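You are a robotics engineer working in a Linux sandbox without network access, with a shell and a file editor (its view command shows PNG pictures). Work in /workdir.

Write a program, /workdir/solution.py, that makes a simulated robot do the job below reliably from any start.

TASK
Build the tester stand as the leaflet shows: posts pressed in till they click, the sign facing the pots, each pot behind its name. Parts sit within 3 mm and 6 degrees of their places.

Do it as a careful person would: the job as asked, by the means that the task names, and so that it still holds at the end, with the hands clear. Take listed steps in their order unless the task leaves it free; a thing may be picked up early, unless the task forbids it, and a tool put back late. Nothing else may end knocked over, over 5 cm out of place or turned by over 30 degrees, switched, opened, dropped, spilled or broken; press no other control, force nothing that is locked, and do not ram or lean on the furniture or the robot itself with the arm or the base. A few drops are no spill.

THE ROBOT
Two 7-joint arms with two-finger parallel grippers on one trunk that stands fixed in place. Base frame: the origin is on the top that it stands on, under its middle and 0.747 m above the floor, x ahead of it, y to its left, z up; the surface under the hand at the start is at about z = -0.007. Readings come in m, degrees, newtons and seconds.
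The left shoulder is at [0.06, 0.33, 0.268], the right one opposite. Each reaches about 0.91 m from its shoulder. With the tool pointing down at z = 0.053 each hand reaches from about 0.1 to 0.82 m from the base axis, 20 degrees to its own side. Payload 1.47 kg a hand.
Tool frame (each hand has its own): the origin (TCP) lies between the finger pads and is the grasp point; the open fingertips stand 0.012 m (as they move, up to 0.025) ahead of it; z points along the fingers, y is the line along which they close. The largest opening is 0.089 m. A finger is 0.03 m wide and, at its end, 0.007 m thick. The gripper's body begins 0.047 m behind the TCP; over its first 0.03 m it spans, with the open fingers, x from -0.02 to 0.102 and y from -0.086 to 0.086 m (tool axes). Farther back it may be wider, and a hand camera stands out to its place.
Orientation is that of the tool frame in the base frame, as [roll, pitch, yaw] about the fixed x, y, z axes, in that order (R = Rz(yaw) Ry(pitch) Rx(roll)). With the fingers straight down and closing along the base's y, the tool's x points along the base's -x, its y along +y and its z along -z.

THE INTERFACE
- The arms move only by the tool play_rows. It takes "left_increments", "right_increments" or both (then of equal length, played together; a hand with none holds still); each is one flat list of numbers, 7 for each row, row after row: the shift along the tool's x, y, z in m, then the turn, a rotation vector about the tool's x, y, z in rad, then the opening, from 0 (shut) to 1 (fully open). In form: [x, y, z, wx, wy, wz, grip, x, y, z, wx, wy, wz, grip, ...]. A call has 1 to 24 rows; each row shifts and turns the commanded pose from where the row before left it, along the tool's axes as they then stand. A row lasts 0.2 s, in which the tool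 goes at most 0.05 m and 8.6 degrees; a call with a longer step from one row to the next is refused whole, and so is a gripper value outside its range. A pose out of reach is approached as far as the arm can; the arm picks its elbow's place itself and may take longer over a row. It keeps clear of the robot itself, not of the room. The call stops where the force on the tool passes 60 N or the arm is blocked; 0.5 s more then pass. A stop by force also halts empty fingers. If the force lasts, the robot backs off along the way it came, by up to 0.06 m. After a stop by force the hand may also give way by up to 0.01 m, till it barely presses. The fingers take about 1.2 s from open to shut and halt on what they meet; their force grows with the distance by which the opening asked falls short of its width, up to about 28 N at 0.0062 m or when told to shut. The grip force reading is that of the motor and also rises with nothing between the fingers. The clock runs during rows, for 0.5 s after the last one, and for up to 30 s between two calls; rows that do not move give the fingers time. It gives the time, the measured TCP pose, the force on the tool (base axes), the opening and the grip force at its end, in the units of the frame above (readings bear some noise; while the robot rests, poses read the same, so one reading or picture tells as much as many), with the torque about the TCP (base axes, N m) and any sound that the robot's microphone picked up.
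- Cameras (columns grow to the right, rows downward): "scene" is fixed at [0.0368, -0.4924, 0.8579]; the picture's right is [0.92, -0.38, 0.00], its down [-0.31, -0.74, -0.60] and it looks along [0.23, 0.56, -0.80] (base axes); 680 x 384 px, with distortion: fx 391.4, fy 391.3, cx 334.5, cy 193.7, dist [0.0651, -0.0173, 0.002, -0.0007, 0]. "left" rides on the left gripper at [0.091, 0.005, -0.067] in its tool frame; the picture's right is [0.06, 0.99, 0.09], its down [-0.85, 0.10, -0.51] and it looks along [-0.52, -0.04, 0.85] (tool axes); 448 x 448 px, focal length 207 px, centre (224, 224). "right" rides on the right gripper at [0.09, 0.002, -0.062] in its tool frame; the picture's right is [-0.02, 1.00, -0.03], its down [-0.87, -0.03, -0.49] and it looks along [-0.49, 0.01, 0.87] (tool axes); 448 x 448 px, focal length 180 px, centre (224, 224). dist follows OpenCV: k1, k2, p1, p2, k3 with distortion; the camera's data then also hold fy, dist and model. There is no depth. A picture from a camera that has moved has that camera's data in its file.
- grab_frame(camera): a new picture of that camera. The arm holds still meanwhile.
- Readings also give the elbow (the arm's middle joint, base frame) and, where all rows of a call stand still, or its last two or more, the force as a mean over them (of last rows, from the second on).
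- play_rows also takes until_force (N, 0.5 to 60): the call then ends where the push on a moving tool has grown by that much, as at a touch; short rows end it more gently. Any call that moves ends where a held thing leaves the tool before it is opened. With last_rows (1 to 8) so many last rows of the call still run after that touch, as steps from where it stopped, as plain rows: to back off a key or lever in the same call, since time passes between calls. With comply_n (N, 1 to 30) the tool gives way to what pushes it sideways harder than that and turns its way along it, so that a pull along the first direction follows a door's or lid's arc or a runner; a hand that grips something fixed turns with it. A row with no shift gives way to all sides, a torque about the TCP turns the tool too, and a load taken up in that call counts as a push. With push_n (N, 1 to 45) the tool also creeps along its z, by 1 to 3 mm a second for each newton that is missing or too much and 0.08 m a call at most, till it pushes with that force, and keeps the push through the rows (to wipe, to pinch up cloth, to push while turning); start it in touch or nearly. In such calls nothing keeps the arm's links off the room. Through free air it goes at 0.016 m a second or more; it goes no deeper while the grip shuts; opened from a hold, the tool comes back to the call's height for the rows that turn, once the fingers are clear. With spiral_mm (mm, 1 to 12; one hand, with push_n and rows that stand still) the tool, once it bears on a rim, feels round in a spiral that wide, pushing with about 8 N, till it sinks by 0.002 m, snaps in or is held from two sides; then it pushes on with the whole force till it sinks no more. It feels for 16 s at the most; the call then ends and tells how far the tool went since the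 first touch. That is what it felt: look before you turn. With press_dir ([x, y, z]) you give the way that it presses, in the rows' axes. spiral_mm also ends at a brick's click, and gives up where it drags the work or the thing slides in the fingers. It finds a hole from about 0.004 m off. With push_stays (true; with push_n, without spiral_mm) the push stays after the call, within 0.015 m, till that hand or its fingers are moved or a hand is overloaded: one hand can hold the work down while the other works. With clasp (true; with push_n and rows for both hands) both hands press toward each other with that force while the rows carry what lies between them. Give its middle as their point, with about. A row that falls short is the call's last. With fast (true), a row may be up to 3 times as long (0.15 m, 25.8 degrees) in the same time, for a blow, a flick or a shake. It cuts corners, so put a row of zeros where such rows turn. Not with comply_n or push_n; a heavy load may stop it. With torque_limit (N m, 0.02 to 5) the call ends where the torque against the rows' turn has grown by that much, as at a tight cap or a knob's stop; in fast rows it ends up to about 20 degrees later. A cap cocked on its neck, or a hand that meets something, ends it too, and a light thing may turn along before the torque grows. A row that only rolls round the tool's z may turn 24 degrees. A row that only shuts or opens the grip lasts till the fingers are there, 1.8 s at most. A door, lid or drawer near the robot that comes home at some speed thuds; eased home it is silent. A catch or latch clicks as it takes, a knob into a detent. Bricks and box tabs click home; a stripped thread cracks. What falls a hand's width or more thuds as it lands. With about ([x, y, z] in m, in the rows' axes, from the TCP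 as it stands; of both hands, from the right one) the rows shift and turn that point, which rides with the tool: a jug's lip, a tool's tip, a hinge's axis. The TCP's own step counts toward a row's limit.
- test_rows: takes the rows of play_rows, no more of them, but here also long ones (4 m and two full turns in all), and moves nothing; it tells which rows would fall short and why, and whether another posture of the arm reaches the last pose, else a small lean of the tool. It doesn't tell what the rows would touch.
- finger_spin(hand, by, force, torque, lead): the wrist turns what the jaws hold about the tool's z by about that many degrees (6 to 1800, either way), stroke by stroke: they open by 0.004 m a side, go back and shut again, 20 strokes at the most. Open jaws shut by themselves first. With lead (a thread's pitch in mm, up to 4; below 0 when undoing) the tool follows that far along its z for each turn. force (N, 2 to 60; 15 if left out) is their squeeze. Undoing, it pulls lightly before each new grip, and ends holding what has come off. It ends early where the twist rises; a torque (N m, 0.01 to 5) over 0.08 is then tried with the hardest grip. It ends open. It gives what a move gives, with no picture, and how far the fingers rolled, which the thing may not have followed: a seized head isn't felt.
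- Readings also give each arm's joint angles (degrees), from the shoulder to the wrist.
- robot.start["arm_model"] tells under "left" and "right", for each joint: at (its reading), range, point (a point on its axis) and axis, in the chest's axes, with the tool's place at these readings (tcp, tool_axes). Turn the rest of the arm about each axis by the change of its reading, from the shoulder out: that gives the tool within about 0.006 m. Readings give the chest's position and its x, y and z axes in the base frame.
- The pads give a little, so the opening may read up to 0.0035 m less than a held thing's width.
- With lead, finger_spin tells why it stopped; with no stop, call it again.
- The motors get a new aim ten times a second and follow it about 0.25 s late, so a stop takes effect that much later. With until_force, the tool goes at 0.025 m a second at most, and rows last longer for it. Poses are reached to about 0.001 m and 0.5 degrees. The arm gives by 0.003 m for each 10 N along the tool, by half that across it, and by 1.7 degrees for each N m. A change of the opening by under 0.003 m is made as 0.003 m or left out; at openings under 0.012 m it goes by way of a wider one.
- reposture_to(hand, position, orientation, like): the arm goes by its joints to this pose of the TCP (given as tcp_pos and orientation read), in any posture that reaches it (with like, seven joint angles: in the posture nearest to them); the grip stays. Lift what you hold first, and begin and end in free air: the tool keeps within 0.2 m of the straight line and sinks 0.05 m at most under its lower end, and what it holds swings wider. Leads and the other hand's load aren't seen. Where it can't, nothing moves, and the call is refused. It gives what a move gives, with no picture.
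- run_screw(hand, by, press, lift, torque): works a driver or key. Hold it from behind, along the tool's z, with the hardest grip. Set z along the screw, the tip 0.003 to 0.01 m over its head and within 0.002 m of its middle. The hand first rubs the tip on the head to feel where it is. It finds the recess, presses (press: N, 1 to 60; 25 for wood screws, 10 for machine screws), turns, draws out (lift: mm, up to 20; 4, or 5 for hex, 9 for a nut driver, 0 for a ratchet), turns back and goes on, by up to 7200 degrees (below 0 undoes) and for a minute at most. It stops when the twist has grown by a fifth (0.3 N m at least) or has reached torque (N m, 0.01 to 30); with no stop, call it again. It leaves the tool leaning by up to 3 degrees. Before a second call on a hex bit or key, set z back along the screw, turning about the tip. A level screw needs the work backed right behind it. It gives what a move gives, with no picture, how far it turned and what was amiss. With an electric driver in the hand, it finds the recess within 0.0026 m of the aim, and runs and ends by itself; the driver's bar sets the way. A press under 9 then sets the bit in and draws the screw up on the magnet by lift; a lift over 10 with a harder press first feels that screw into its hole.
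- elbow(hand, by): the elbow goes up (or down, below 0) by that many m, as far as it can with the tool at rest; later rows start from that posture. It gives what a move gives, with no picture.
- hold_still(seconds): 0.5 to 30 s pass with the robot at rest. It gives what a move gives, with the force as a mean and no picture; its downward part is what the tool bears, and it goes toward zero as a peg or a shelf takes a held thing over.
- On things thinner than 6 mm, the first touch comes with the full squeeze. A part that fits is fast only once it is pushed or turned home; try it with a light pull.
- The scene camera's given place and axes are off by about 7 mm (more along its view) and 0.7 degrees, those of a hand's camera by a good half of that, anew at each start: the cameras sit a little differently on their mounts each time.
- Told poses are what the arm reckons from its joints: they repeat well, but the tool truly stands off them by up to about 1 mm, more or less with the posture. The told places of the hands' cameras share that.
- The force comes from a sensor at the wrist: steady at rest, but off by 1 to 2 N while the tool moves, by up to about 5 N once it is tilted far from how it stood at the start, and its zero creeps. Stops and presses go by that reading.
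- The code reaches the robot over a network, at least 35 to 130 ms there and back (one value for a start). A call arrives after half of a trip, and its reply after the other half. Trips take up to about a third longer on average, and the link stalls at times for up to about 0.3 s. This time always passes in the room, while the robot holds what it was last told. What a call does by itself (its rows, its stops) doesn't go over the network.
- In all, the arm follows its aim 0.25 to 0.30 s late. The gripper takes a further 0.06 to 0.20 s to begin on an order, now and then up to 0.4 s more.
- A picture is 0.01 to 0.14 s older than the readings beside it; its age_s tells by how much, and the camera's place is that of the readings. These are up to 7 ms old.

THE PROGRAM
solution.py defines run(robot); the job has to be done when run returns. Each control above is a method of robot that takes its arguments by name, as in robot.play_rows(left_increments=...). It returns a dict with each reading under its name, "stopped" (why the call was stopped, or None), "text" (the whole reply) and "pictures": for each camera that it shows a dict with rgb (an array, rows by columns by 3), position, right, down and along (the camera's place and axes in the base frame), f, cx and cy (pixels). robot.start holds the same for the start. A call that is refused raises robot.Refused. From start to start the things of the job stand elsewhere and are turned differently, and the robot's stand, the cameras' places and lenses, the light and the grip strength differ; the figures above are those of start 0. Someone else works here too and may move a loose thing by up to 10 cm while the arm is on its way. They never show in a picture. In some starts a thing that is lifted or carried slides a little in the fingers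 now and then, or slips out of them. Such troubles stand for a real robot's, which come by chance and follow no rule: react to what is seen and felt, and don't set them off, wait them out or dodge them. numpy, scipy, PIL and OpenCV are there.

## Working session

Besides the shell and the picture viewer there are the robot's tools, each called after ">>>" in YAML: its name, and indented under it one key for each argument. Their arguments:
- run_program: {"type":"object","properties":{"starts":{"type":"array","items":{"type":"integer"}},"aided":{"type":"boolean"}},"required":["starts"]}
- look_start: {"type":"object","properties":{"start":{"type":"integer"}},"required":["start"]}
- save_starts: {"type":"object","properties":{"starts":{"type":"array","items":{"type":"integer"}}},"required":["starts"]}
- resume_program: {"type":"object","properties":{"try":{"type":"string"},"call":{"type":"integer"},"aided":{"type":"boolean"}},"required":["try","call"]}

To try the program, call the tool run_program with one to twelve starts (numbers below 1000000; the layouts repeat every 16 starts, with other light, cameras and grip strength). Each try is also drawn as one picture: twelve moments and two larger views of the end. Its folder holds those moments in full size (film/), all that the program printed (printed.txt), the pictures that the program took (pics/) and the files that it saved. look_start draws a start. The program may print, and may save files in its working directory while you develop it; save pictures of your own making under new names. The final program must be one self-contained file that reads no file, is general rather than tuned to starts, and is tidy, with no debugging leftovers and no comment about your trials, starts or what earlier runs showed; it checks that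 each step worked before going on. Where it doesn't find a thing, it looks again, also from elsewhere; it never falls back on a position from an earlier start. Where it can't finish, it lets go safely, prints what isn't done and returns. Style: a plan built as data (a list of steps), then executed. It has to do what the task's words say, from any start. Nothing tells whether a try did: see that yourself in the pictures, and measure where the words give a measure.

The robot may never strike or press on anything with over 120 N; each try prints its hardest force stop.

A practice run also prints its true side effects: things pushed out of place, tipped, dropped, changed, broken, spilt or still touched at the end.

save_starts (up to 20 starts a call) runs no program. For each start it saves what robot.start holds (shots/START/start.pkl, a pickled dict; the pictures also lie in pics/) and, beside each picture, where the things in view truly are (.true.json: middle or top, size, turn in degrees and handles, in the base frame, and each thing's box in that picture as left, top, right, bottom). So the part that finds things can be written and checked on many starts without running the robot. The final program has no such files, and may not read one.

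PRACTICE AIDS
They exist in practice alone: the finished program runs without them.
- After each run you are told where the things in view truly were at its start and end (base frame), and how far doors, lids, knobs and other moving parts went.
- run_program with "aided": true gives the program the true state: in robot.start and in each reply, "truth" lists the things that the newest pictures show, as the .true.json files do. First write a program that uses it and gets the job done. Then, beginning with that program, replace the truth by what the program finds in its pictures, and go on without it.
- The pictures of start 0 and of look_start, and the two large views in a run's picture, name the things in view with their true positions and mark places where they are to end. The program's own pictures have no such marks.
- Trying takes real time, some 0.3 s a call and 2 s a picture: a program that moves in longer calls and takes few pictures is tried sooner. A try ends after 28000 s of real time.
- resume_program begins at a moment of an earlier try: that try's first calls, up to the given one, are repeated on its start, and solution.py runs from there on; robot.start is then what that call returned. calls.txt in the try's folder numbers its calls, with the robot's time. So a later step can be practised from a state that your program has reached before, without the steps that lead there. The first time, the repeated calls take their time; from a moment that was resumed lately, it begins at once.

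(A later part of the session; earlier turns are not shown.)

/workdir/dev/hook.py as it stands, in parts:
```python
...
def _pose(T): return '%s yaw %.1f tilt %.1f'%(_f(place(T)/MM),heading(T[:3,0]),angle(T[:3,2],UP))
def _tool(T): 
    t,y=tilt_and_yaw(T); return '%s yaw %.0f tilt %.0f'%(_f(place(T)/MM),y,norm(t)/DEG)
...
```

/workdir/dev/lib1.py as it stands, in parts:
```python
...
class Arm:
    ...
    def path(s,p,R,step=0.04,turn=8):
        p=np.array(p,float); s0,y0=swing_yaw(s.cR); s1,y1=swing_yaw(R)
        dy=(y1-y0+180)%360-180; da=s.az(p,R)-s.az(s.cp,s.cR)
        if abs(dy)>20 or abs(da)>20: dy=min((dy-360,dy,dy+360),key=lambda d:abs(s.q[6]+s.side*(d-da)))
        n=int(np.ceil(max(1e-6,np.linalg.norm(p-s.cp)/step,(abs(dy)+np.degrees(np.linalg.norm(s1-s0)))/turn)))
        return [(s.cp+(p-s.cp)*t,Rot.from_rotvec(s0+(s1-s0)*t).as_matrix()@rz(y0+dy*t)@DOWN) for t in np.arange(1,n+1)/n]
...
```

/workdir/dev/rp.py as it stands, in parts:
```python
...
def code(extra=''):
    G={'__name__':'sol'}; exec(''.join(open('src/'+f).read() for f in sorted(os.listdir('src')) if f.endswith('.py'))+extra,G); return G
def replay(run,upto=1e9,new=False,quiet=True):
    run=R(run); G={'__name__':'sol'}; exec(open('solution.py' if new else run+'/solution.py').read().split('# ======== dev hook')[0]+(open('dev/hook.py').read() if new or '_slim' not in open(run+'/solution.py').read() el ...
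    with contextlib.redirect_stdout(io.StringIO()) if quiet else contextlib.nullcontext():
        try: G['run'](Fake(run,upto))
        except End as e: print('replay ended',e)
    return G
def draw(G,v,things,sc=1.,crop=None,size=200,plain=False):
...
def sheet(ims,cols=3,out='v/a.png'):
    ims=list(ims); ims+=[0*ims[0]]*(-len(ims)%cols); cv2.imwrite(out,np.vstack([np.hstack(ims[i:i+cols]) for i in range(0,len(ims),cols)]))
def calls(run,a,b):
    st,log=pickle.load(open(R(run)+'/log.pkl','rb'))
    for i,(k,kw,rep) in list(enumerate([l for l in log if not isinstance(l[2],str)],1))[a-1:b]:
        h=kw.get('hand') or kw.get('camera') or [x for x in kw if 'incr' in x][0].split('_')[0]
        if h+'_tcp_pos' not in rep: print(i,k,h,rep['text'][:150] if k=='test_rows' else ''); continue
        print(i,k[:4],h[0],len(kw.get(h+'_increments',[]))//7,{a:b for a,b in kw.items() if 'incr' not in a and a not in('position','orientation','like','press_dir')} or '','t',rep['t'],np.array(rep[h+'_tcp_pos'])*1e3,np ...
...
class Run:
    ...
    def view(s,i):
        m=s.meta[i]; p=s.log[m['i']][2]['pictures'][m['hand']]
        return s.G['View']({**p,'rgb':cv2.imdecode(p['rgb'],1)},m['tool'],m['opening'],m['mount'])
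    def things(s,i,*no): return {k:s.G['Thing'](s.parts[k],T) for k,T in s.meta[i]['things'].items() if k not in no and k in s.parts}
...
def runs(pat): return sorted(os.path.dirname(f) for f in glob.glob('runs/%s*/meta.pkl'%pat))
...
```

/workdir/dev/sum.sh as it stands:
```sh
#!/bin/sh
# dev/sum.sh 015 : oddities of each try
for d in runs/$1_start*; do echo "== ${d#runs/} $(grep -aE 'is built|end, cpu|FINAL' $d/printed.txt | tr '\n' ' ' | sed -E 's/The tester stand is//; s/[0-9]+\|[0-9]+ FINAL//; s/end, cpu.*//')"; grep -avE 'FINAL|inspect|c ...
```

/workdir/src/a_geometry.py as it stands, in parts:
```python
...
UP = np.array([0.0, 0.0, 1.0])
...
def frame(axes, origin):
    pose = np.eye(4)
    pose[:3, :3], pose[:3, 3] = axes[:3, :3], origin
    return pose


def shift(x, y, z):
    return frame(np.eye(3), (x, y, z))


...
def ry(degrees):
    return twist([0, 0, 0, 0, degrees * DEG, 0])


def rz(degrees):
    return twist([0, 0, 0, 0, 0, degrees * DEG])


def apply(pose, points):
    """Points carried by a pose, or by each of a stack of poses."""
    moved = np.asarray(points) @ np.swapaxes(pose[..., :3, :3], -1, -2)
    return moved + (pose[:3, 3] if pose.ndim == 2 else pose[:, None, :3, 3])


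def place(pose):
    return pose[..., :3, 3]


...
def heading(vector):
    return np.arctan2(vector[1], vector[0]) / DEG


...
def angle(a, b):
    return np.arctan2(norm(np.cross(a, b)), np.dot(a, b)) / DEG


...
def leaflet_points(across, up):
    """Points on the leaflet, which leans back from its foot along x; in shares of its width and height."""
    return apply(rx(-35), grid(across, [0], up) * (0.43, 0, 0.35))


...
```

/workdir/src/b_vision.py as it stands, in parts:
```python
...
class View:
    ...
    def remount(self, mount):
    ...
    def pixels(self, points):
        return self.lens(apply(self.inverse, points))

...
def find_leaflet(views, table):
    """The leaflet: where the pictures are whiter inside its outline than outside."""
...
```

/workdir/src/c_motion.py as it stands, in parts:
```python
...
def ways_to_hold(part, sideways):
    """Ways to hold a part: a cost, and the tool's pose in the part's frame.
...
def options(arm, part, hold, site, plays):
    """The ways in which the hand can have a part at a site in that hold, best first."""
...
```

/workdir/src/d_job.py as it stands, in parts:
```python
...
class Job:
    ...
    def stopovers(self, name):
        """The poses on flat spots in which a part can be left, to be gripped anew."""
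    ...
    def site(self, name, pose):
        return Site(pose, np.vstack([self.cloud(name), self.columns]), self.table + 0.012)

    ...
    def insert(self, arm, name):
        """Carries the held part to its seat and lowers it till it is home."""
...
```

```bash
cd /workdir && dev/sum.sh 019 8 | grep -v '^ \|^Trace\|^t)' ; echo; tail -n +3 runs/019_start43/printed.txt | cut -c1-230 | head -24
```

```text
== 019_start41  built.  worst 1.5 [] 2 456|633 
== 019_start42  built.  worst 1.9 [] 2 568|784 
158|222  choose right [378.9 -15.1 28.7] yaw 10 tilt 0 cost 2.2 open 39 STOPOVER [279.0 201.3 21.4] yaw 0.0 tilt 90.0
197|301 REFUSED reposture_to 
the cup seems to have moved; looking again
377|529   LOST cup v90
509|705 REFUSED reposture_to 
== 019_start43  worst 431.6 ['left post [-1.4 1.0 27.8] yaw -69.0 tilt 0', 'right post [177.6 43.6 2.8] yaw 133.0 tilt 0', 'shelf [-366.2 -51.0 -51.4] yaw 110.0 tilt 6', 'sign [-281.8 46.8 -61.5] yaw 95.0 tilt 0', 'cup [151.0 -78.9 -52.9] yaw -2.0 tilt 0', 'lemongrass pot [431.3 17.1 -1.1] yaw 2.0 tilt 0', 'turmeric pot [282.3 -8.2 -1.1] yaw -57.0 tilt 0', 'vanilla pot [269.0 127.4 -1.1] yaw -168.0 tilt 0'] 0 120|166 
116|159 REFUSED reposture_to 
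Stopped:  (right hand): the force on the tool passed its limit at 79 N (the readings are from after the stop) (hand on the other arm).
travel
== 019_start44  built.  worst 1.3 [] 2 440|582 
416|549   hold v105+0 slid [-0.0 -0.0 0.0] 0.0 ERR [-0.0 -0.0 -2.0] ttilt 0 mytilt 0.2
== 019_start46  built.  worst 1.2 [] 2 444|590 
== 019_start47  built.  worst 1.6 [] 2 445|614 
== 019_start48  built.  worst 1.4 [] 2 437|601 
== 019_start49  built.  worst 1.5 [] 2 509|733 
136|195   LOST right post v34
284|409   hold v71+1 slid [0.9 0.0 0.7] 0.0 ERR [0.7 -2.2 -0.8] ttilt 0 mytilt 0.1
the lemongrass pot seems to have moved; looking again
382|550   LOST lemongrass pot v94
the vanilla pot slipped out; looking again
== 019_start50  built.  worst 2.2 [] 2 504|674 
111|148   hold v29+1 slid [0.9 -0.3 1.6] 3.3 ERR [0.2 0.5 2.1] ttilt 0 mytilt 3.4
== 019_start51  built.  worst 1.7 [] 2 494|679 
133|177   LOST right post v33
the vanilla pot seems to have moved; looking again
446|612   LOST vanilla pot v106
== 019_start52  worst 282.1 ['lemongrass pot [-3.5 -2.0 7.8] yaw -7.0 tilt 66', 'turmeric pot [211.2 10.0 -1.2] yaw -103.0 tilt 0', 'vanilla pot [282.1 -3.5 -1.2] yaw 159.0 tilt 0'] 2 477|739 
372|528 REFUSED reposture_to 
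the right arm stopped: it fell short; looking from there
393|582  choose left [205.6 233.6 41.5] yaw 93 tilt 31 cost 4.8 open 62 STOPOVER [310.1 -201.2 18.8] yaw 0.0 tilt 90.0
the lemongrass pot seems to have moved; looking again
the left arm stopped: it fell short; looking again
456|677   LOST lemongrass pot v109
Stopped: no way was found to grip the lemongrass pot.
== 019_start55  built.  worst 1.9 [] 2 480|646 

72|101 survey right missing ['first holder', 'second holder']
78|112 inspect left post v22 [317.4 -229.8 43.7] yaw -0.0 tilt 0.0 q0.79 ERR [0.4 0.2 -0.3] tyaw -87.0 ttilt 0
78|112  choose right [317.4 -229.8 62.1] yaw -137 tilt 0 cost 0.0 open 38 
85|124   lower 51.6 went 52.0 F [0.3 0.1 -0.1]
88|126  picked v25 open 22.0/22.1
96|132   hold v27+0 [268.1 71.4 86.2] yaw -119 tilt 0 slid [0.0 0.0 0.0] 0.0 ERR [0.2 0.7 0.0] tyaw -69.0 ttilt 0 mytilt 0.0
99|137   lower 27.1 went 7.5 F [0.0 -0.1 -0.3]
100|138   lower 19.6 went -0.1 F [-0.1 0.1 -0.2]
111|151   hold v29+1 [268.9 73.0 86.8] yaw -119 tilt 0 slid [0.3 -0.1 0.6] 0.1 ERR [0.2 0.5 0.2] tyaw -69.0 ttilt 0 mytilt 0.1
114|156   lower 27.2 went 14.6 F [0.1 0.6 0.2]
116|159 REFUSED reposture_to it found no way there; nothing moved
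118|164   stopped stopped (right hand): the force on the tool passed its limit at 79 N (the readings are from after the stop) (hand on the other arm); the commanded pos
Stopped: the left arm stopped: stopped (right hand): the force on the tool passed its limit at 79 N (the readings are from after the stop) (hand on the other arm); the commanded pose is now the measured one.
Not done: mount left post, press left post, mount right post, press right post, mount shelf, mount sign, mount cup, mount lemongrass pot, mount turmeric pot, mount vanilla pot, review base, park right, park left
travel
    self.swing_to(pose)
    ~~~~~~~~~~~~~^^^^^^
  File "solution.py", line 1866, in new
    r=old(*a,**k)
  File "solution.py", line 1040, in swing_to
    self.check_arrival(pose, reply["stopped"])
    ~~~~~~~~~~~~~~~~~~^^^^^^^^^^^^^^^^^^^^^^^^
  File "solution.py", line 1023, in check_arrival
    raise Trouble(f"the {self.name} arm stopped: {stopped or 'it fell short'}")
```

```bash
cd /workdir && export OPENBLAS_NUM_THREADS=1 && python3 - <<'E'
import sys; sys.path.insert(0,'dev')
from rp import *
calls('019_43',100,121)
E
ls runs/019_start43/film
```

```text
100 play r 10 {'until_force': 7} t 138.1 [268.3  73.   67.9] [-180.    -0.4   61.2] F [-0.1, 0.1, -0.2] o 22.0 q [ 61  12   1 132   0  36   2] stopped in row 3 (right hand): the force on the tool changed
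101 play r 2  t 139.2 [268.9  73.   86.8] [-180.    -0.4   61.2] F [-0.2, 0.2, -0.7] o 22.0 q [ 61   9   2 131   0  39   2] 
102 grab_frame right 
103 grab_frame right 
104 play l 2  t 140.7 [ 60.3 699.3 266.7] [-180.     0.1   -0.1] F [-0.4, 0.1, 0.2] o 88.9 q [-88 -21  -2 131  -1  70 -89] 
105 repo l 0 {'hand': 'left'} t 142.6 [ 77.  580.4 266.2] [-177.8   -5.1  -39.1] F [-0.3, 0.3, 0.0] o 88.9 q [ -92  -45    1  148    6   79 -132] 
106 repo l 0 {'hand': 'left'} t 144.0 [119.4 561.6 266.4] [-169.9   -5.2  -78.4] F [-0.3, 0.4, 0.1] o 88.9 q [ -81  -48   -4  149    8   80 -163] 
107 repo l 0 {'hand': 'left'} t 146.1 [292.3 389.6 265.8] [-163.9    3.6 -116.6] F [0.0, 0.4, 0.7] o 88.9 q [ -21  -64   -2  160    9   71 -141] 
108 repo l 0 {'hand': 'left'} t 148.8 [188.1 126.9 266.4] [-165.4   17.1 -153.7] F [0.1, 0.6, 0.4] o 88.9 q [ 75 -64   0 161 -20  73 -76] 
109 repo l 0 {'hand': 'left'} t 150.0 [143.6 104.5 266.9] [179.8  28.1 164.6] F [0.4, 0.9, 0.1] o 88.9 q [ 95 -60   1 159 -28  78 -95] 
110 play l 3  t 151.2 [144.  104.7 218.9] [179.9  28.  164.9] F [0.2, 0.7, 0.3] o 88.9 q [ 94 -60   0 167 -29  70 -92] 
111 grab_frame left 
112 play r 3  t 152.8 [267.7  72.7  74.6] [-180.    -0.4   61.2] F [-0.1, 0.1, -0.4] o 22.0 q [ 61  11   2 132   0  37   2] 
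113 play r 2  t 153.9 [267.6  71.7  74.8] [-180.    -0.4   61.2] F [0.1, 0.1, -0.4] o 22.0 q [ 61  11   2 132   0  37   2] 
114 play r 14 {'until_force': 4} t 156.4 [268.1  71.7  60.2] [-179.8   -0.8   61.2] F [0.1, 0.6, 0.2] o 22.0 q [ 61  12   2 133   0  34   2] stopped in row 9 (right hand): the force on the tool changed
115 play r 2  t 157.8 [268.1  71.6  60.1] [-179.8   -0.8   61.2] F [0.0, 0.3, -0.5] o 28.8 q [ 61  12   2 133   0  34   2] 
116 play r 4  t 159.3 [267.7  71.7 119.9] [-179.8   -0.8   61.2] F [-0.1, 0.0, -0.3] o 28.8 q [ 60   5   2 131   0  44   2] 
117 play l 9  t 161.9 [188.1 126.6 223. ] [-165.7   17.3 -154. ] F [-1.0, 0.9, -0.2] o 88.9 q [ 79 -65  -4 167 -25  68 -71] 
118 repo l 0 {'hand': 'left'} t 163.5 [234.1 188.1 216.8] [-174.2   18.3 -152.4] F [-0.4, 0.4, 0.8] o 88.9 q [ 54 -66   2 168 -17  70 -94] stopped (right hand): the force on the tool passed its limit
119 play l 2  t 164.6 [245.1 178.9 216.1] [-173.5   16.8 -151.1] F [-6.2, 3.2, 0.8] o 88.9 q [ 53 -61   0 166 -17  67 -93] 
120 repo l 0 {'hand': 'left'} t 165.9 [265.8 210.1 217.6] [-173.8   19.3 -144.3] F [0.1, 0.7, 0.1] o 88.9 q [ 40 -62   6 167 -14  66 -98] stopped (right hand): the force on the tool passed its limit
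00_0s.png
01_16s.png
02_33s.png
03_44s.png
04_55s.png
05_65s.png
06_85s.png
07_98s.png
08_112s.png
09_126s.png
10_151s.png
11_166s.png
```

View /workdir/runs/019_start43/film.png

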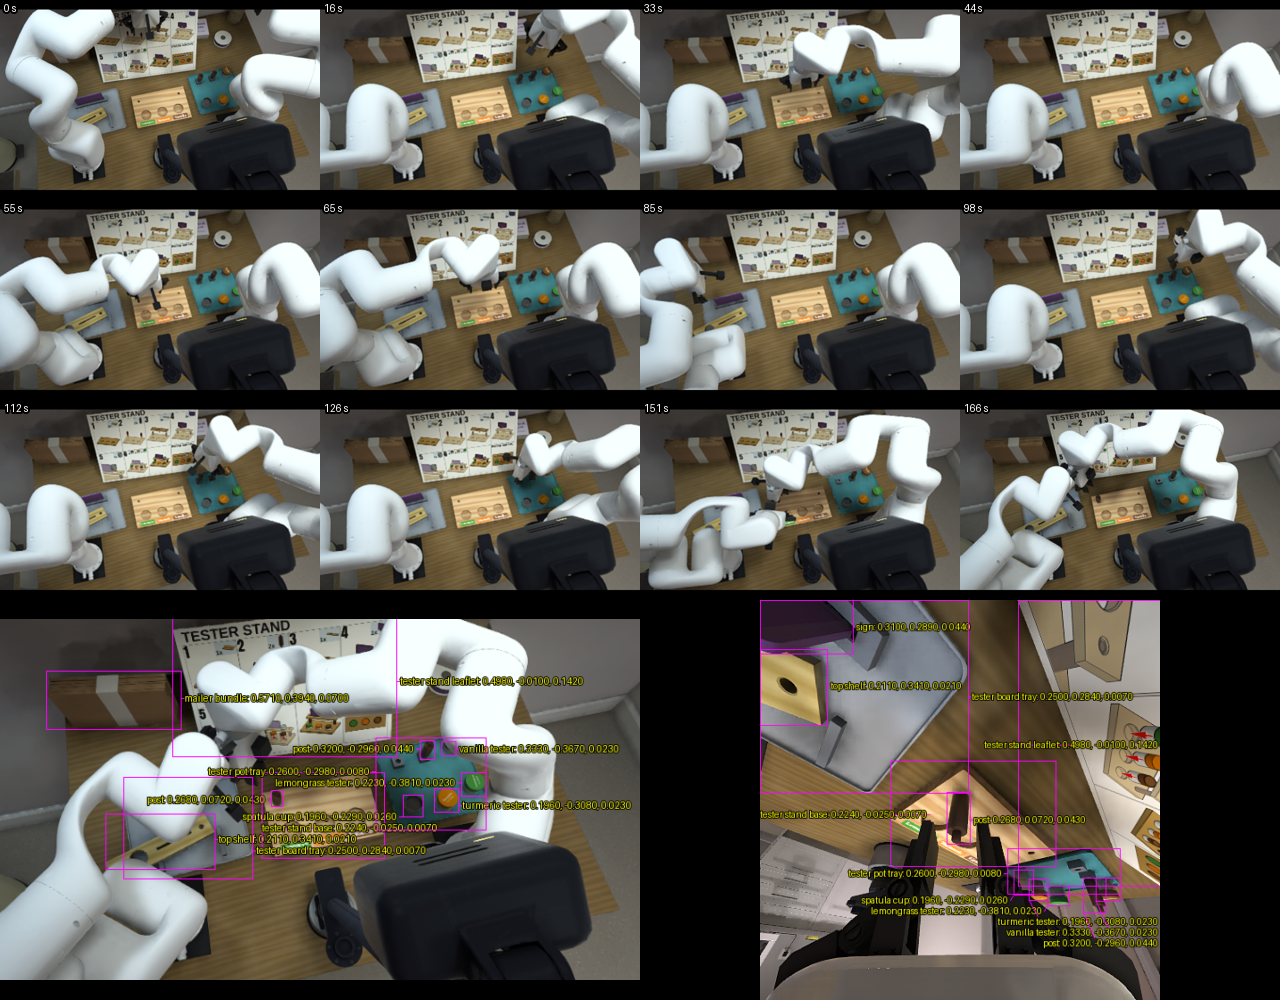

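```bash
cd /workdir && export OPENBLAS_NUM_THREADS=1 && python3 - <<'E'
import sys; sys.path.insert(0,'dev')
from rp import *
calls('019_43',94,99)
E
sed -n 2,34p runs/019_start49/printed.txt | cut -c1-170; echo; grep -a -A26 'inspect lemongrass' runs/019_start52/printed.txt | head -30 | cut -c1-190
```

```text
94 test_rows right every row is in reach
95 grab_frame right 
96 grab_frame right 
97 play r 3  t 133.8 [268.   71.8  75.1] [180.   -0.4  61.2] F [0.2, 0.2, -0.3] o 22.0 q [ 57  11   6 132  -2  37   3] 
98 play r 2  t 134.9 [268.3  73.1  75.3] [180.   -0.4  61.2] F [-0.1, 0.2, -0.2] o 22.0 q [ 57  11   6 132  -2  37   3] 
99 play r 14 {'until_force': 4} t 136.8 [268.2  72.9  67.8] [-180.    -0.3   61.2] F [0.0, -0.1, -0.3] o 22.0 q [ 61  12   1 132   0  36   2] stopped in row 7 (right hand): the force on the tool changed
61|78 survey left missing []
75|102 survey right missing ['second holder']
81|116 inspect left post v22 [378.7 -115.2 37.3] yaw -0.0 tilt 0.0 q0.83 ERR [0.7 -0.2 0.3] tyaw -84.0 ttilt 0
81|116  choose right [378.7 -115.2 55.7] yaw -140 tilt 0 cost 0.0 open 38 
88|128   lower 51.9 went 51.5 F [0.1 -0.2 -0.1]
91|130  picked v25 open 21.7/22.2
98|138   host True [-1.5 0.8 0.0]
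103|144   hold v27+1 [296.2 236.6 80.0] yaw -114 tilt 0 slid [-0.9 -0.3 -3.2] 0.4 ERR [-0.2 -0.5 -0.1] tyaw -58.0 ttilt 0 mytilt 0.5
106|149   lower 27.2 went 14.3 F [0.3 -0.1 0.8]
118|168 inspect left post v31 OFF [-0.5 0.7 1.9] yaw 129.3 tilt 0.0 q0.97 ERR [0.7 -0.4 -0.8] tyaw -58.0 ttilt 0
123|177   lower 16.0 went 7.1 F [0.1 -0.3 0.8]
126|180   heard snap
126|180   push went [0.1 0.0 -1.3] F [0.2 -0.5 5.9]
136|195   LOST right post v34
136|195 inspect right post v34 [332.4 -52.8 6.5] yaw -95.9 tilt 90.0 q0.79 ERR [0.4 -0.8 -0.5] tyaw 174.0 ttilt 90
136|195  choose right [334.4 -33.4 29.7] yaw -96 tilt 25 cost 4.0 open 28 
143|225   lower 44.9 went 44.9 F [-0.1 1.5 0.6]
146|226  picked v37 open 21.7/22.2
154|235   hold v39+0 [296.3 56.0 80.4] yaw 157 tilt 65 slid [0.0 0.0 0.0] 0.0 ERR [0.8 -0.1 -1.4] tyaw 100.0 ttilt 1 mytilt 0.2
157|240   heard snap
157|240   lower 26.7 went 15.8 F [0.5 0.0 -5.8]
168|255 inspect right post v42 OFF [0.1 0.4 0.1] yaw 60.0 tilt 0.0 q0.97 ERR [0.8 -0.6 -0.6] tyaw 100.0 ttilt 0
181|272 inspect shelf v45 [145.2 480.5 11.9] yaw -169.7 tilt 7.7 q0.94 ERR [0.2 0.5 -1.1] tyaw -169.0 ttilt 8
181|272  choose left [222.3 494.8 41.1] yaw 10 tilt 1 cost 0.6 open 68 
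189|282   lower 45.7 went 45.4 F [-0.3 -0.1 0.0]
192|284  picked v48 open 52.5/52.4
199|295   host True [0.7 -1.5 0.0]
207|305   hold v50+1 [295.7 224.8 110.1] yaw 97 tilt 8 slid [-0.0 -0.0 -7.0] 4.5 ERR [-0.5 -1.6 -1.7] tyaw -83.0 ttilt 5 mytilt 4.6
210|310   lower 26.5 went 15.4 F [-0.4 -0.5 -0.2]
225|332 inspect shelf v54 OFF [0.2 0.1 -0.2] yaw 0.0 tilt 0.0 q0.91 ERR [0.8 -1.1 -1.6] tyaw -83.0 ttilt 0
233|342 inspect sign v57 [307.7 431.5 36.0] yaw 96.5 tilt 1.0 q0.87 ERR [0.7 0.5 -1.0] tyaw 97.0 ttilt 0
233|342  choose left [308.2 431.5 66.2] yaw -84 tilt 1 cost 0.1 open 21 
239|353   lower 45.1 went 45.3 F [0.0 -0.4 -0.1]

322|444 inspect lemongrass pot v81 [225.9 -128.6 17.0] yaw -0.0 tilt 0.0 q0.92 ERR [-0.1 -0.6 -1.0] tyaw -162.0 ttilt 0
322|444  choose right [225.4 -126.3 41.8] yaw -78 tilt 16 cost 0.6 open 62 
329|457   lower 45.4 went 45.0 F [0.0 0.2 -0.3]
332|459  picked v84 open 46.0/46.2
337|468   stopped stopped in row 5 (right hand): the held thing left the tool; the commanded pose is now the measured one
the right arm stopped: stopped in row 5 (right hand): the held thing left the tool; the commanded pose is now the measured one; looking again
372|528 REFUSED reposture_to it found no way there; nothing moved
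the right arm stopped: it fell short; looking from there
386|552 inspect lemongrass pot v102 OFF [-5.5 -3.3 -0.3] yaw -166.3 tilt 36.2 q0.49 ERR [-1.7 1.3 -7.8] tyaw -7.0 ttilt 66
393|582  choose left [205.6 233.6 41.5] yaw 93 tilt 31 cost 4.8 open 62 STOPOVER [310.1 -201.2 18.8] yaw 0.0 tilt 90.0
the lemongrass pot seems to have moved; looking again
423|624 inspect lemongrass pot v106 OFF [-5.5 -3.6 -0.4] yaw -156.1 tilt 36.2 q0.50 ERR [-1.9 1.3 -7.9] tyaw -7.0 ttilt 66
431|642  choose left [205.3 247.4 42.8] yaw 79 tilt 58 cost 10.0 open 52 
the left arm stopped: it fell short; looking again
456|677   LOST lemongrass pot v109
470|703 inspect lemongrass pot v115 OFF [-4.2 -1.0 6.1] yaw -146.8 tilt 65.3 q0.74 ERR [0.6 0.0 -1.4] tyaw -7.0 ttilt 66
Stopped: no way was found to grip the lemongrass pot.
Not done: mount lemongrass pot, mount turmeric pot, mount vanilla pot, review base, park right, park left
 "solution.py", line 1827, in run
    action(job, subject)
    ~~~~~~^^^^^^^^^^^^^^
  File "solution.py", line 1866, in new
    r=old(*a,**k)
  File "solution.py", line 1754, in mount
    self.transfer(name)
    ~~~~~~~~~~~~~^^^^^^
  File "solution.py", line 1717, in transfer
    arm, option, index = self.choose(name, goals)
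                         ~~~~~~~~~~~^^^^^^^^^^^^^
  File "solution.py", line 1866, in new
```

```bash
cd /workdir && export OPENBLAS_NUM_THREADS=1 && python3 - <<'E'
import sys; sys.path.insert(0,'dev')
from rp import *
calls('019_49',136,161)
E
cat > dev/w5.py <<'E'
import sys,re,itertools; sys.path.insert(0,'dev')
from rp import *
G=replay('019_52'); globals().update({k:v for k,v in G.items() if not k.startswith('__') and k not in('run',)})
j=_S['job']; n='lemongrass pot'; part,pose=j.things[n]; print(pose.round(3).tolist(),j.lost,len(j.out_of_reach),len(j.bumps),j.flat_spots)
pickle.dump(dict(things={k:(t.pose,t.part.cloud if isinstance(t.part,Obstacle) else None) for k,t in j.things.items()},spots=j.flat_spots),open('dev/s52.pkl','wb'))
print([_pose(p) for p in j.stopovers(n)])
pose=frame(rz(heading(pose[:3, 2])) @ ry(angle(pose[:3, 2], UP)), place(pose))
for h,arm in j.arms.items():
  for cost,hold in ways_to_hold(part,True):
    for o in options(arm,part,hold,j.site(n,pose),(.008,.005,.003))[:1]: print(h,cost,'lean %.0f'%angle(hold[:3,2],-UP),_tool(o.tool),'%.1f'%o.cost)
r=Run(G,'019_52'); sheet([draw(G,r.view(i),j.things,2,place(pose),200,plain=True) for i in (85,86,87,113,114,115)])
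E
python3 dev/w5.py
```

```text
136 grab_frame right 
137 repo r 0 {'hand': 'right'} t 216.1 [342.2 -46.4 108. ] [168.4   4.4  13.9] F [-0.1, 0.7, 0.4] o 88.9 q [ 48   4   0 132  -9  54  40] 
138 repo r 0 {'hand': 'right'} t 218.1 [334.3 -33.2  89.5] [-179.9   25.1   84.2] F [-0.1, 1.6, 0.8] o 88.9 q [ 51  16   3 120 -14  67 -22] 
139 test_rows right every row is in reach
140 play r 2  t 220.3 [334.5 -33.1  89.7] [-180.    25.1   84.1] F [0.0, 1.5, 0.7] o 28.3 q [ 51  16   3 120 -14  67 -22] 
141 play r 3  t 221.5 [334.3 -33.3  74.6] [-180.    25.1   84.1] F [0.1, 1.5, 0.9] o 28.3 q [ 51  17   3 121 -15  64 -21] 
142 grab_frame right 
143 play r 12 {'until_force': 6} t 224.6 [334.3 -33.   29.7] [-179.9   25.1   84.1] F [-0.1, 1.5, 0.6] o 28.3 q [ 50  23   3 122 -16  58 -19] 
144 grab_frame right 
145 play r 2  t 226.2 [334.4 -33.1  29.8] [180.   25.   84.1] F [0.4, 1.5, 1.2] o 21.7 q [ 50  23   3 122 -16  58 -19] 
146 grab_frame right 
147 play r 4  t 228.0 [333.8 -32.9 100.4] [180.   25.1  84.1] F [0.0, 1.7, 0.6] o 21.7 q [ 50  14   4 120 -14  68 -22] 
148 repo r 0 {'hand': 'right'} t 230.0 [321.9  -3.2 100.6] [149.5   6.1  46.5] F [0.3, 1.0, -0.4] o 21.7 q [ 61  12   4 126 -32  62  36] 
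149 repo r 0 {'hand': 'right'} t 231.9 [309.4  26.3 100.8] [142.9 -30.5  22.9] F [0.4, 0.1, -1.8] o 21.7 q [ 72  16   3 125 -50  67  95] 
150 repo r 0 {'hand': 'right'} t 233.8 [295.9  56.5 100.4] [-179.4  -65.2  -23.6] F [0.4, -0.7, -2.6] o 21.7 q [ 84  26   1 121 -62  79 148] 
151 play r 2  t 234.8 [296.3  56.   80.4] [-179.6  -65.1  -23.5] F [0.4, -0.8, -2.8] o 21.7 q [ 84  29   1 120 -63  78 150] 
152 test_rows right every row is in reach
153 grab_frame right 
154 grab_frame right 
155 play r 3  t 236.6 [295.8  57.1  69.2] [-179.5  -65.1  -23.5] F [0.4, -0.9, -2.7] o 21.7 q [ 84  31   1 120 -63  77 151] 
156 play r 2  t 237.6 [296.2  55.9  69. ] [179.6 -64.7 -22.7] F [0.3, -0.5, -2.8] o 21.7 q [ 83  30   1 120 -63  77 151] 
157 play r 14 {'until_force': 4} t 240.4 [296.7  56.7  53.2] [179.8 -64.7 -22.9] F [0.5, 0.0, -5.8] o 21.7 q [ 83  33   1 119 -63  76 152] stopped in row 11 (right hand): the force on the tool change
158 play r 2  t 241.8 [296.4  56.8  54.3] [179.8 -64.7 -22.9] F [0.3, -0.9, -2.5] o 29.7 q [ 83  33   1 119 -63  76 152] 
159 play r 4  t 243.2 [296.   56.1 113.9] [179.8 -64.7 -22.9] F [0.6, -0.8, -2.8] o 29.7 q [ 83  24   2 121 -62  79 147] 
160 repo r 0 {'hand': 'right'} t 244.4 [305.6  52.7 126.5] [-173.6  -43.   -32.7] F [0.3, 0.2, -1.9] o 29.7 q [ 74  12   2 127 -51  62 139] 
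161 repo r 0 {'hand': 'right'} t 245.7 [315.3  47.6 139.7] [-174.3  -21.2  -38.4] F [0.3, -0.2, -1.0] o 29.7 q [ 65   4   0 129 -29  49 122] 
[[-0.225, -0.853, -0.47, 0.215], [0.352, -0.521, 0.777, 0.226], [-0.908, 0.01, 0.418, 0.026], [0.0, 0.0, 0.0, 1.0]] set() 1 0 [array([ 0.2, -0.1, -0. ]), array([ 0.2, -0.1, -0. ]), array([ 0.2, -0.2, -0. ]), array([ 0.3, -0.2, -0. ])]
['[287.5 140.8 31.8] yaw 0.0 tilt 0.0', '[310.1 -201.2 16.4] yaw 0.0 tilt 0.0', '[226.0 -128.4 16.5] yaw 0.0 tilt 0.0', '[310.1 -201.2 18.8] yaw 0.0 tilt 90.0', '[226.0 -128.4 18.9] yaw 0.0 tilt 90.0', '[310.1 -201.2 18.8] yaw 45.0 tilt 90.0', '[310.1 -201.2 18.8] yaw 90.0 tilt 90.0', '[226.0 -128.4 18.9] yaw 90.0 tilt 90.0', '[310.1 -201.2 18.8] yaw 135.0 tilt 90.0']
```

View /workdir/v/a.png

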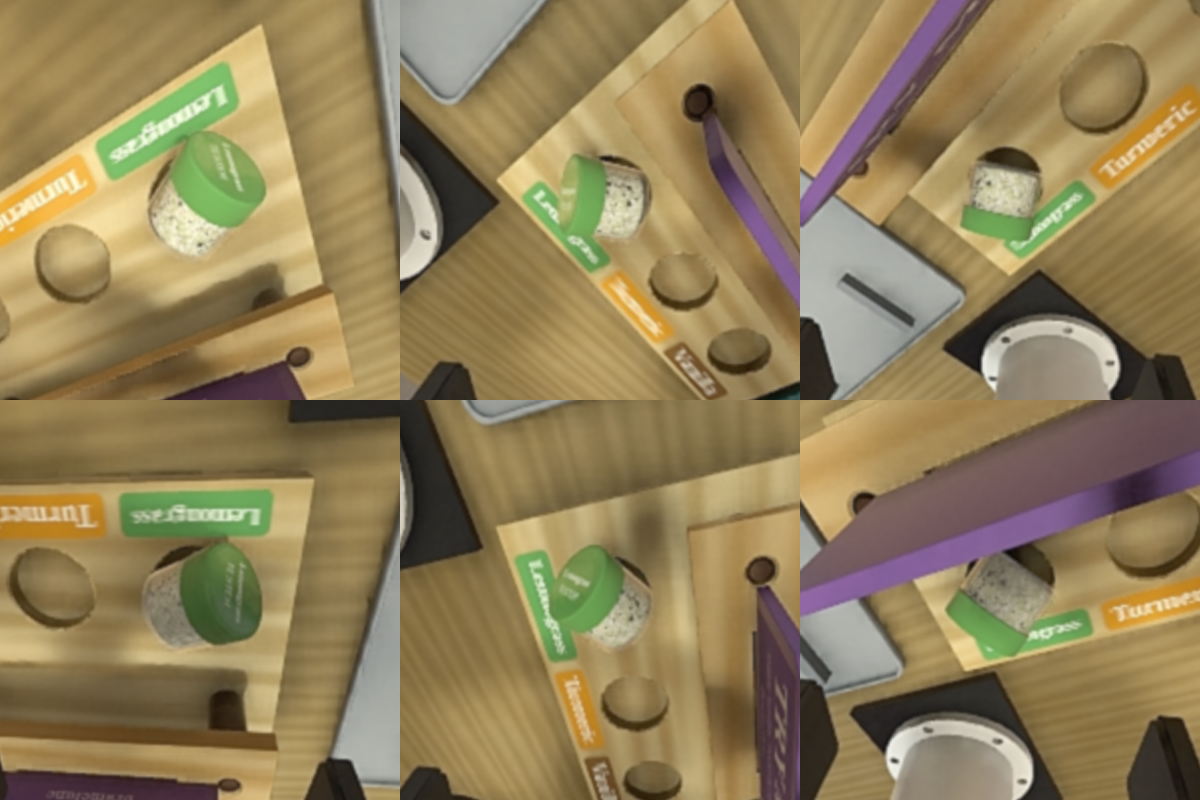

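```bash
cd /workdir && export OPENBLAS_NUM_THREADS=1 && python3 - <<'E'
import sys; sys.path.insert(0,'dev')
from rp import *
G=code(); r=Run(G,'019_49'); last={}
for i,m in enumerate(r.meta):
    for t in m['truth'] or []:
        if t['name'] in('card pack','ribbon reel','tester stand leaflet','twine spool'):
            c=np.array(t['centre']); n=t['name']
            if n not in last or np.linalg.norm(c-last[n][0])>.002: print(i,m['n'],n,t['centre'],t['yaw'],t['tilt'],'last seen',last.get(n,[0,0])[1])
            last[n]=(c,m['n'])
E
tail -n +35 runs/019_start49/printed.txt | grep -av 'lower\|picked\|choose' | cut -c1-150
```

```text
0 12 tester stand leaflet [0.506, 0.186, 0.126] -85.0 0 last seen 0
17 71 ribbon reel [0.625, -0.245, 0.005] -95.0 0 last seen 0
17 71 card pack [0.664, -0.138, 0.007] -97.0 0 last seen 0
22 81 twine spool [0.73, -0.328, 0.031] -74.0 0 last seen 0
49 199 tester stand leaflet [0.515, -0.051, 0.126] -79.0 0 last seen 192
76 314 card pack [0.702, -0.23, 0.007] -31.0 0 last seen 168
88 364 ribbon reel [0.641, -0.312, 0.005] -131.0 0 last seen 146
243|356   stopped stopped in row 5 (left hand): the held thing left the tool; the commanded pose is now the measured one
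the left arm stopped: stopped in row 5 (left hand): the held thing left the tool; the commanded pose is now the measured one; looking again
259|378 inspect sign v66 [306.3 432.3 36.0] yaw 96.4 tilt 1.1 q0.85 ERR [0.3 0.3 -1.0] tyaw 97.0 ttilt 0
284|409   hold v71+1 [303.6 170.6 155.7] yaw 96 tilt 0 slid [0.9 0.0 0.7] 0.0 ERR [0.7 -2.2 -0.8] tyaw -84.0 ttilt 0 mytilt 0.1
303|437 inspect sign v75 OFF [-0.6 0.3 -0.1] yaw -0.2 tilt 0.0 q0.75 ERR [0.7 -1.3 -1.5] tyaw -84.0 ttilt 0
318|461 inspect cup v78 [362.8 -194.0 17.6] yaw 0.0 tilt 0.0 q0.85 ERR [0.8 -1.0 -1.4] tyaw 146.0 ttilt 0
335|484   host True [-0.4 1.8 -0.0]
343|494   hold v83+1 [312.9 86.8 140.2] yaw 96 tilt 8 slid [-0.0 0.0 -5.0] 0.1 ERR [-0.2 -0.2 0.3] tyaw 40.0 ttilt 0 mytilt 0.1
360|520 inspect cup v87 OFF [0.6 1.1 0.9] yaw -110.2 tilt 0.0 q0.93 ERR [0.4 -0.7 -0.1] tyaw 40.0 ttilt 0
368|529 inspect lemongrass pot v90 [301.0 -190.6 14.6] yaw -0.0 tilt 0.0 q0.94 ERR [1.0 -0.6 -1.4] tyaw 59.0 ttilt 0
the lemongrass pot seems to have moved; looking again
382|550   LOST lemongrass pot v94
388|559 inspect lemongrass pot v97 [361.0 -186.3 14.6] yaw 0.1 tilt 0.0 q0.88 ERR [1.0 -0.3 -1.4] tyaw 59.0 ttilt 0
405|582   host True [-0.1 1.1 0.0]
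406|582   hold v102+0 [224.9 208.2 68.2] yaw 6 tilt 8 slid [0.0 0.0 -0.0] 0.0 ERR [0.2 0.3 -1.2] tyaw -137.0 ttilt 1 mytilt 0.1
420|601 inspect lemongrass pot v105 OFF [-0.3 0.0 0.2] yaw -0.3 tilt 0.0 q0.80 ERR [0.1 0.6 -0.6] tyaw -137.0 ttilt 0
429|614 inspect turmeric pot v108 [278.5 -59.8 14.7] yaw -0.0 tilt 0.0 q0.94 ERR [0.5 -0.8 -1.3] tyaw -64.0 ttilt 0
446|638   hold v113+0 [233.7 134.5 68.8] yaw 7 tilt 8 slid [-0.0 -0.0 0.0] 0.0 ERR [-0.1 0.6 -1.6] tyaw 102.0 ttilt 0 mytilt 0.2
458|656 inspect turmeric pot v116 OFF [-0.4 0.7 -0.2] yaw 39.9 tilt 0.0 q0.78 ERR [0.5 0.0 -1.0] tyaw 102.0 ttilt 0
465|665 inspect vanilla pot v119 [282.4 -135.5 14.3] yaw -0.0 tilt 0.0 q0.91 ERR [0.4 -0.5 -1.7] tyaw -33.0 ttilt 0
the vanilla pot slipped out; looking again
496|714 inspect vanilla pot v129 OFF [1.3 -0.4 0.0] yaw 83.3 tilt 0.0 q0.86 ERR [-0.1 0.5 -0.8] tyaw 119.0 ttilt 0
502|722 inspect base v132 [260.9 137.2 -1.2] yaw -83.3 tilt 0.0 q0.94 ERR [0.9 0.2 -1.2] tyaw -83.0 ttilt 0
The tester stand is built.
509|733 FINAL worst 1.5 [] 2
509|733 end, cpu 71 views 133 rss 310
.                                                                                                                                                     
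```

View /workdir/runs/019_start49/film.png

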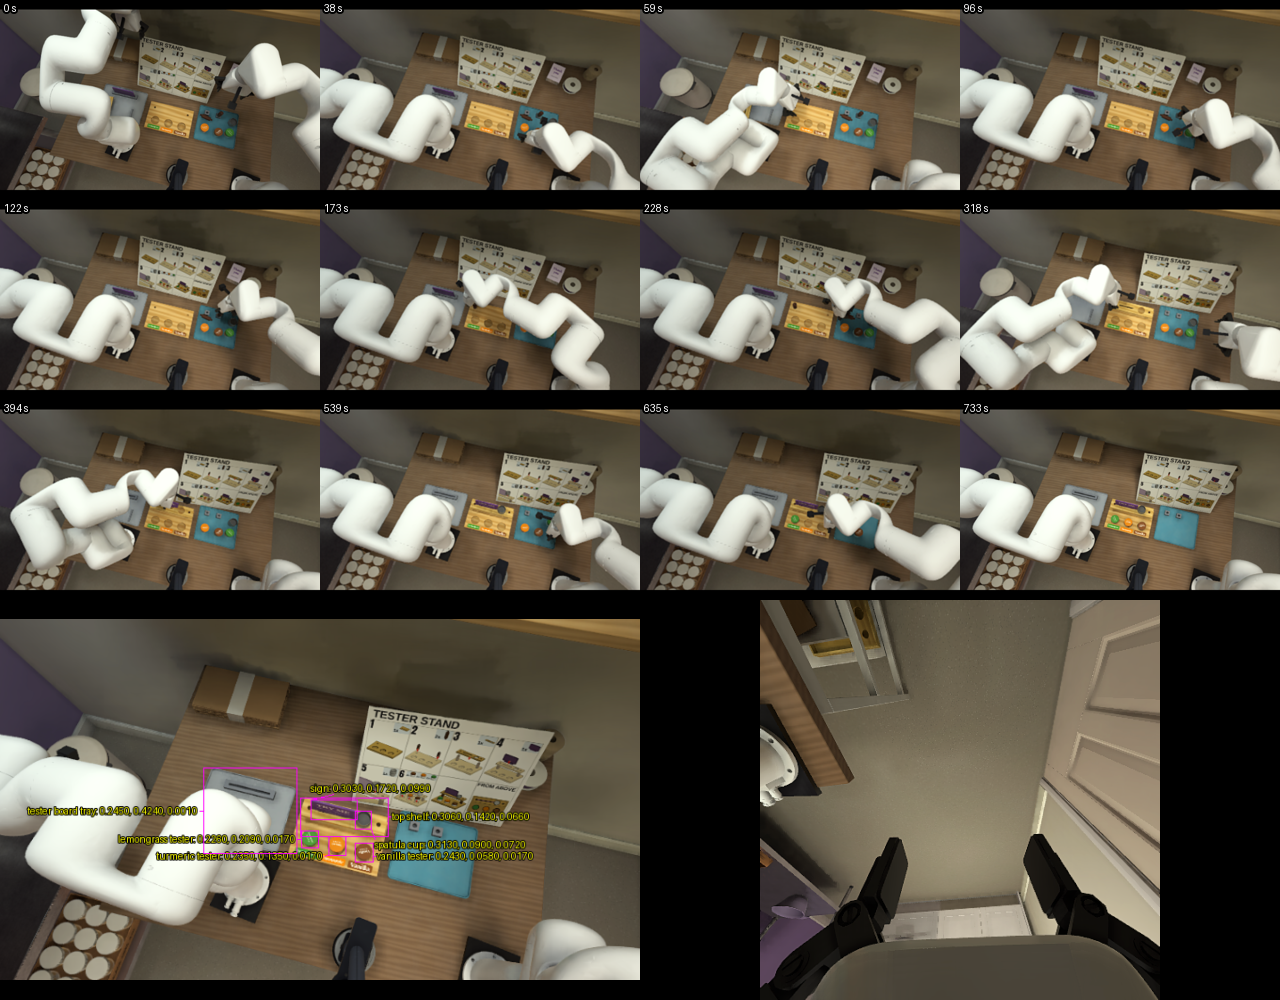

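```bash
cd /workdir && export OPENBLAS_NUM_THREADS=1 && cat > dev/w6.py <<'E'
import sys,re,itertools; sys.path.insert(0,'dev')
from rp import *
calls('019_49',191,199)
G=replay('019_49',upto=193); globals().update({k:v for k,v in G.items() if not k.startswith('__') and k not in('run',)})
j=_S['job']; L=j.things['leaflet']; print(_pose(L.pose),'centre',apply(L.pose,leaflet_points([0],[.5]))*1e3)
r=Run(G,'019_49'); print([t for t in r.meta[0]['truth'] if 'leaflet' in t['name']])
E
python3 dev/w6.py
```

```text
191 play l 2  t 284.1 [222.5 495.5  41.4] [-179.5   -0.2 -169.8] F [-0.1, -0.1, 0.1] o 52.5 q [-46 -23   1 176   1  28 144] 
192 grab_frame left 
193 play l 8  t 286.7 [227.9 501.  194.8] [-179.5   -0.1 -169.8] F [-0.2, -0.5, -1.3] o 52.5 q [-46 -48   0 160   0  67 144] 
194 repo l 0 {'hand': 'left'} t 288.9 [282.  421.3 195.3] [-179.7    3.5   99.1] F [-0.1, -0.2, -1.4] o 52.5 q [-25 -46   0 160   4  68  72] 
195 repo l 0 {'hand': 'left'} t 291.1 [299.4 314.7 195.2] [174.7   0.1   8.8] F [-0.9, 1.8, -1.1] o 52.8 q [ -1 -49   0 161   6  67   5] 
196 repo l 0 {'hand': 'left'} t 293.3 [296.  223.6 195.4] [180.   -7.8 -83.2] F [-0.4, -0.5, -1.5] o 52.5 q [ 19 -46  -1 161   8  62 -68] 
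197 play l 4  t 294.7 [295.7 224.8 110.1] [-180.    -7.8  -83.1] F [-0.1, -0.3, -1.2] o 52.5 q [ 21 -36  -1 171   9  43 -70] 
198 test_rows left every row is in reach
199 grab_frame left 
[420.0 180.0 -10.0] yaw -86.0 tilt 0.0 centre [[520.1 187.  133.3]]
[{'name': 'tester stand leaflet', 'centre': [0.506, 0.186, 0.126], 'size': [0.426, 0.195, 0.269], 'yaw': -85.0, 'tilt': 0, 'foot_top_z': [-0.009, 0.26]}]
```

```bash
cd /workdir && export OPENBLAS_NUM_THREADS=1 && cat > dev/w7.py <<'E'
import sys,re,itertools; sys.path.insert(0,'dev')
from rp import *
G=code(); globals().update({k:v for k,v in G.items() if not k.startswith('__') and k not in('run',)})
ims=[]
for d in runs('016')+runs('019'):
    r=Run(G,d); vs=[r.view(i) for i in range(7,14)]
    for v in vs: v.remount([m['mount'] for m in r.meta if m['hand']=='left'][-1])
    L=find_leaflet(vs,r.table); t=next(t for m in r.meta[:20] for t in m['truth'] or [] if 'leaflet' in t['name'])
    T=shift(*t['centre'])@rz(t['yaw']); o=inv(T)@L.pose
    print(d[5:],'side %.0f behind %.0f yaw %.0f'%(o[0,3]*1e3,(o[1,3]+t['size'][1]/2)*1e3,heading(o[:3,0])),t['size'])
    if d.endswith('49'):
        for v in vs[2:5]:
            im=draw(G,v,[],1)
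            for p in v.pixels(apply(L.pose,L.part.cloud)): cv2.circle(im,tuple(int(q) for q in np.clip(p,-999,999)),0,(0,0,255),-1)
            ims.append(im)
sheet(ims)
E
python3 dev/w7.py
```

```text
016_start10 side 22 behind 6 yaw -1 [0.444, 0.204, 0.28]
016_start11 side 74 behind -1 yaw -2 [0.455, 0.209, 0.287]
016_start19 side 17 behind -2 yaw -1 [0.438, 0.201, 0.277]
016_start22 side -3 behind -0 yaw -1 [0.394, 0.18, 0.249]
016_start24 side 31 behind -4 yaw 0 [0.455, 0.209, 0.287]
016_start26 side 21 behind -4 yaw -1 [0.444, 0.204, 0.28]
016_start28 side 12 behind -0 yaw -1 [0.422, 0.194, 0.267]
016_start29 side 11 behind -3 yaw 3 [0.434, 0.199, 0.274]
016_start33 side -2 behind 1 yaw 3 [0.426, 0.195, 0.269]
016_start39 side 7 behind 3 yaw 1 [0.415, 0.19, 0.262]
016_start5 side 4 behind 2 yaw -4 [0.403, 0.185, 0.255]
016_start7 side 7 behind 2 yaw 1 [0.415, 0.19, 0.262]
019_start41 side 6 behind 3 yaw 3 [0.443, 0.203, 0.28]
019_start42 side 1 behind -2 yaw -1 [0.444, 0.204, 0.28]
019_start43 side 33 behind 8 yaw -2 [0.455, 0.209, 0.287]
019_start44 side 12 behind -0 yaw -1 [0.422, 0.194, 0.267]
019_start46 side -1 behind 2 yaw 0 [0.391, 0.179, 0.247]
019_start47 side 18 behind -4 yaw -0 [0.429, 0.197, 0.271]
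019_start48 side -2 behind -4 yaw -1 [0.425, 0.195, 0.269]
019_start49 side -2 behind 11 yaw -1 [0.426, 0.195, 0.269]
019_start50 side 8 behind 0 yaw 2 [0.443, 0.203, 0.28]
019_start51 side 17 behind -2 yaw -1 [0.438, 0.201, 0.277]
019_start52 side -4 behind 1 yaw 3 [0.408, 0.187, 0.258]
019_start55 side 7 behind -7 yaw 1 [0.415, 0.19, 0.262]
```

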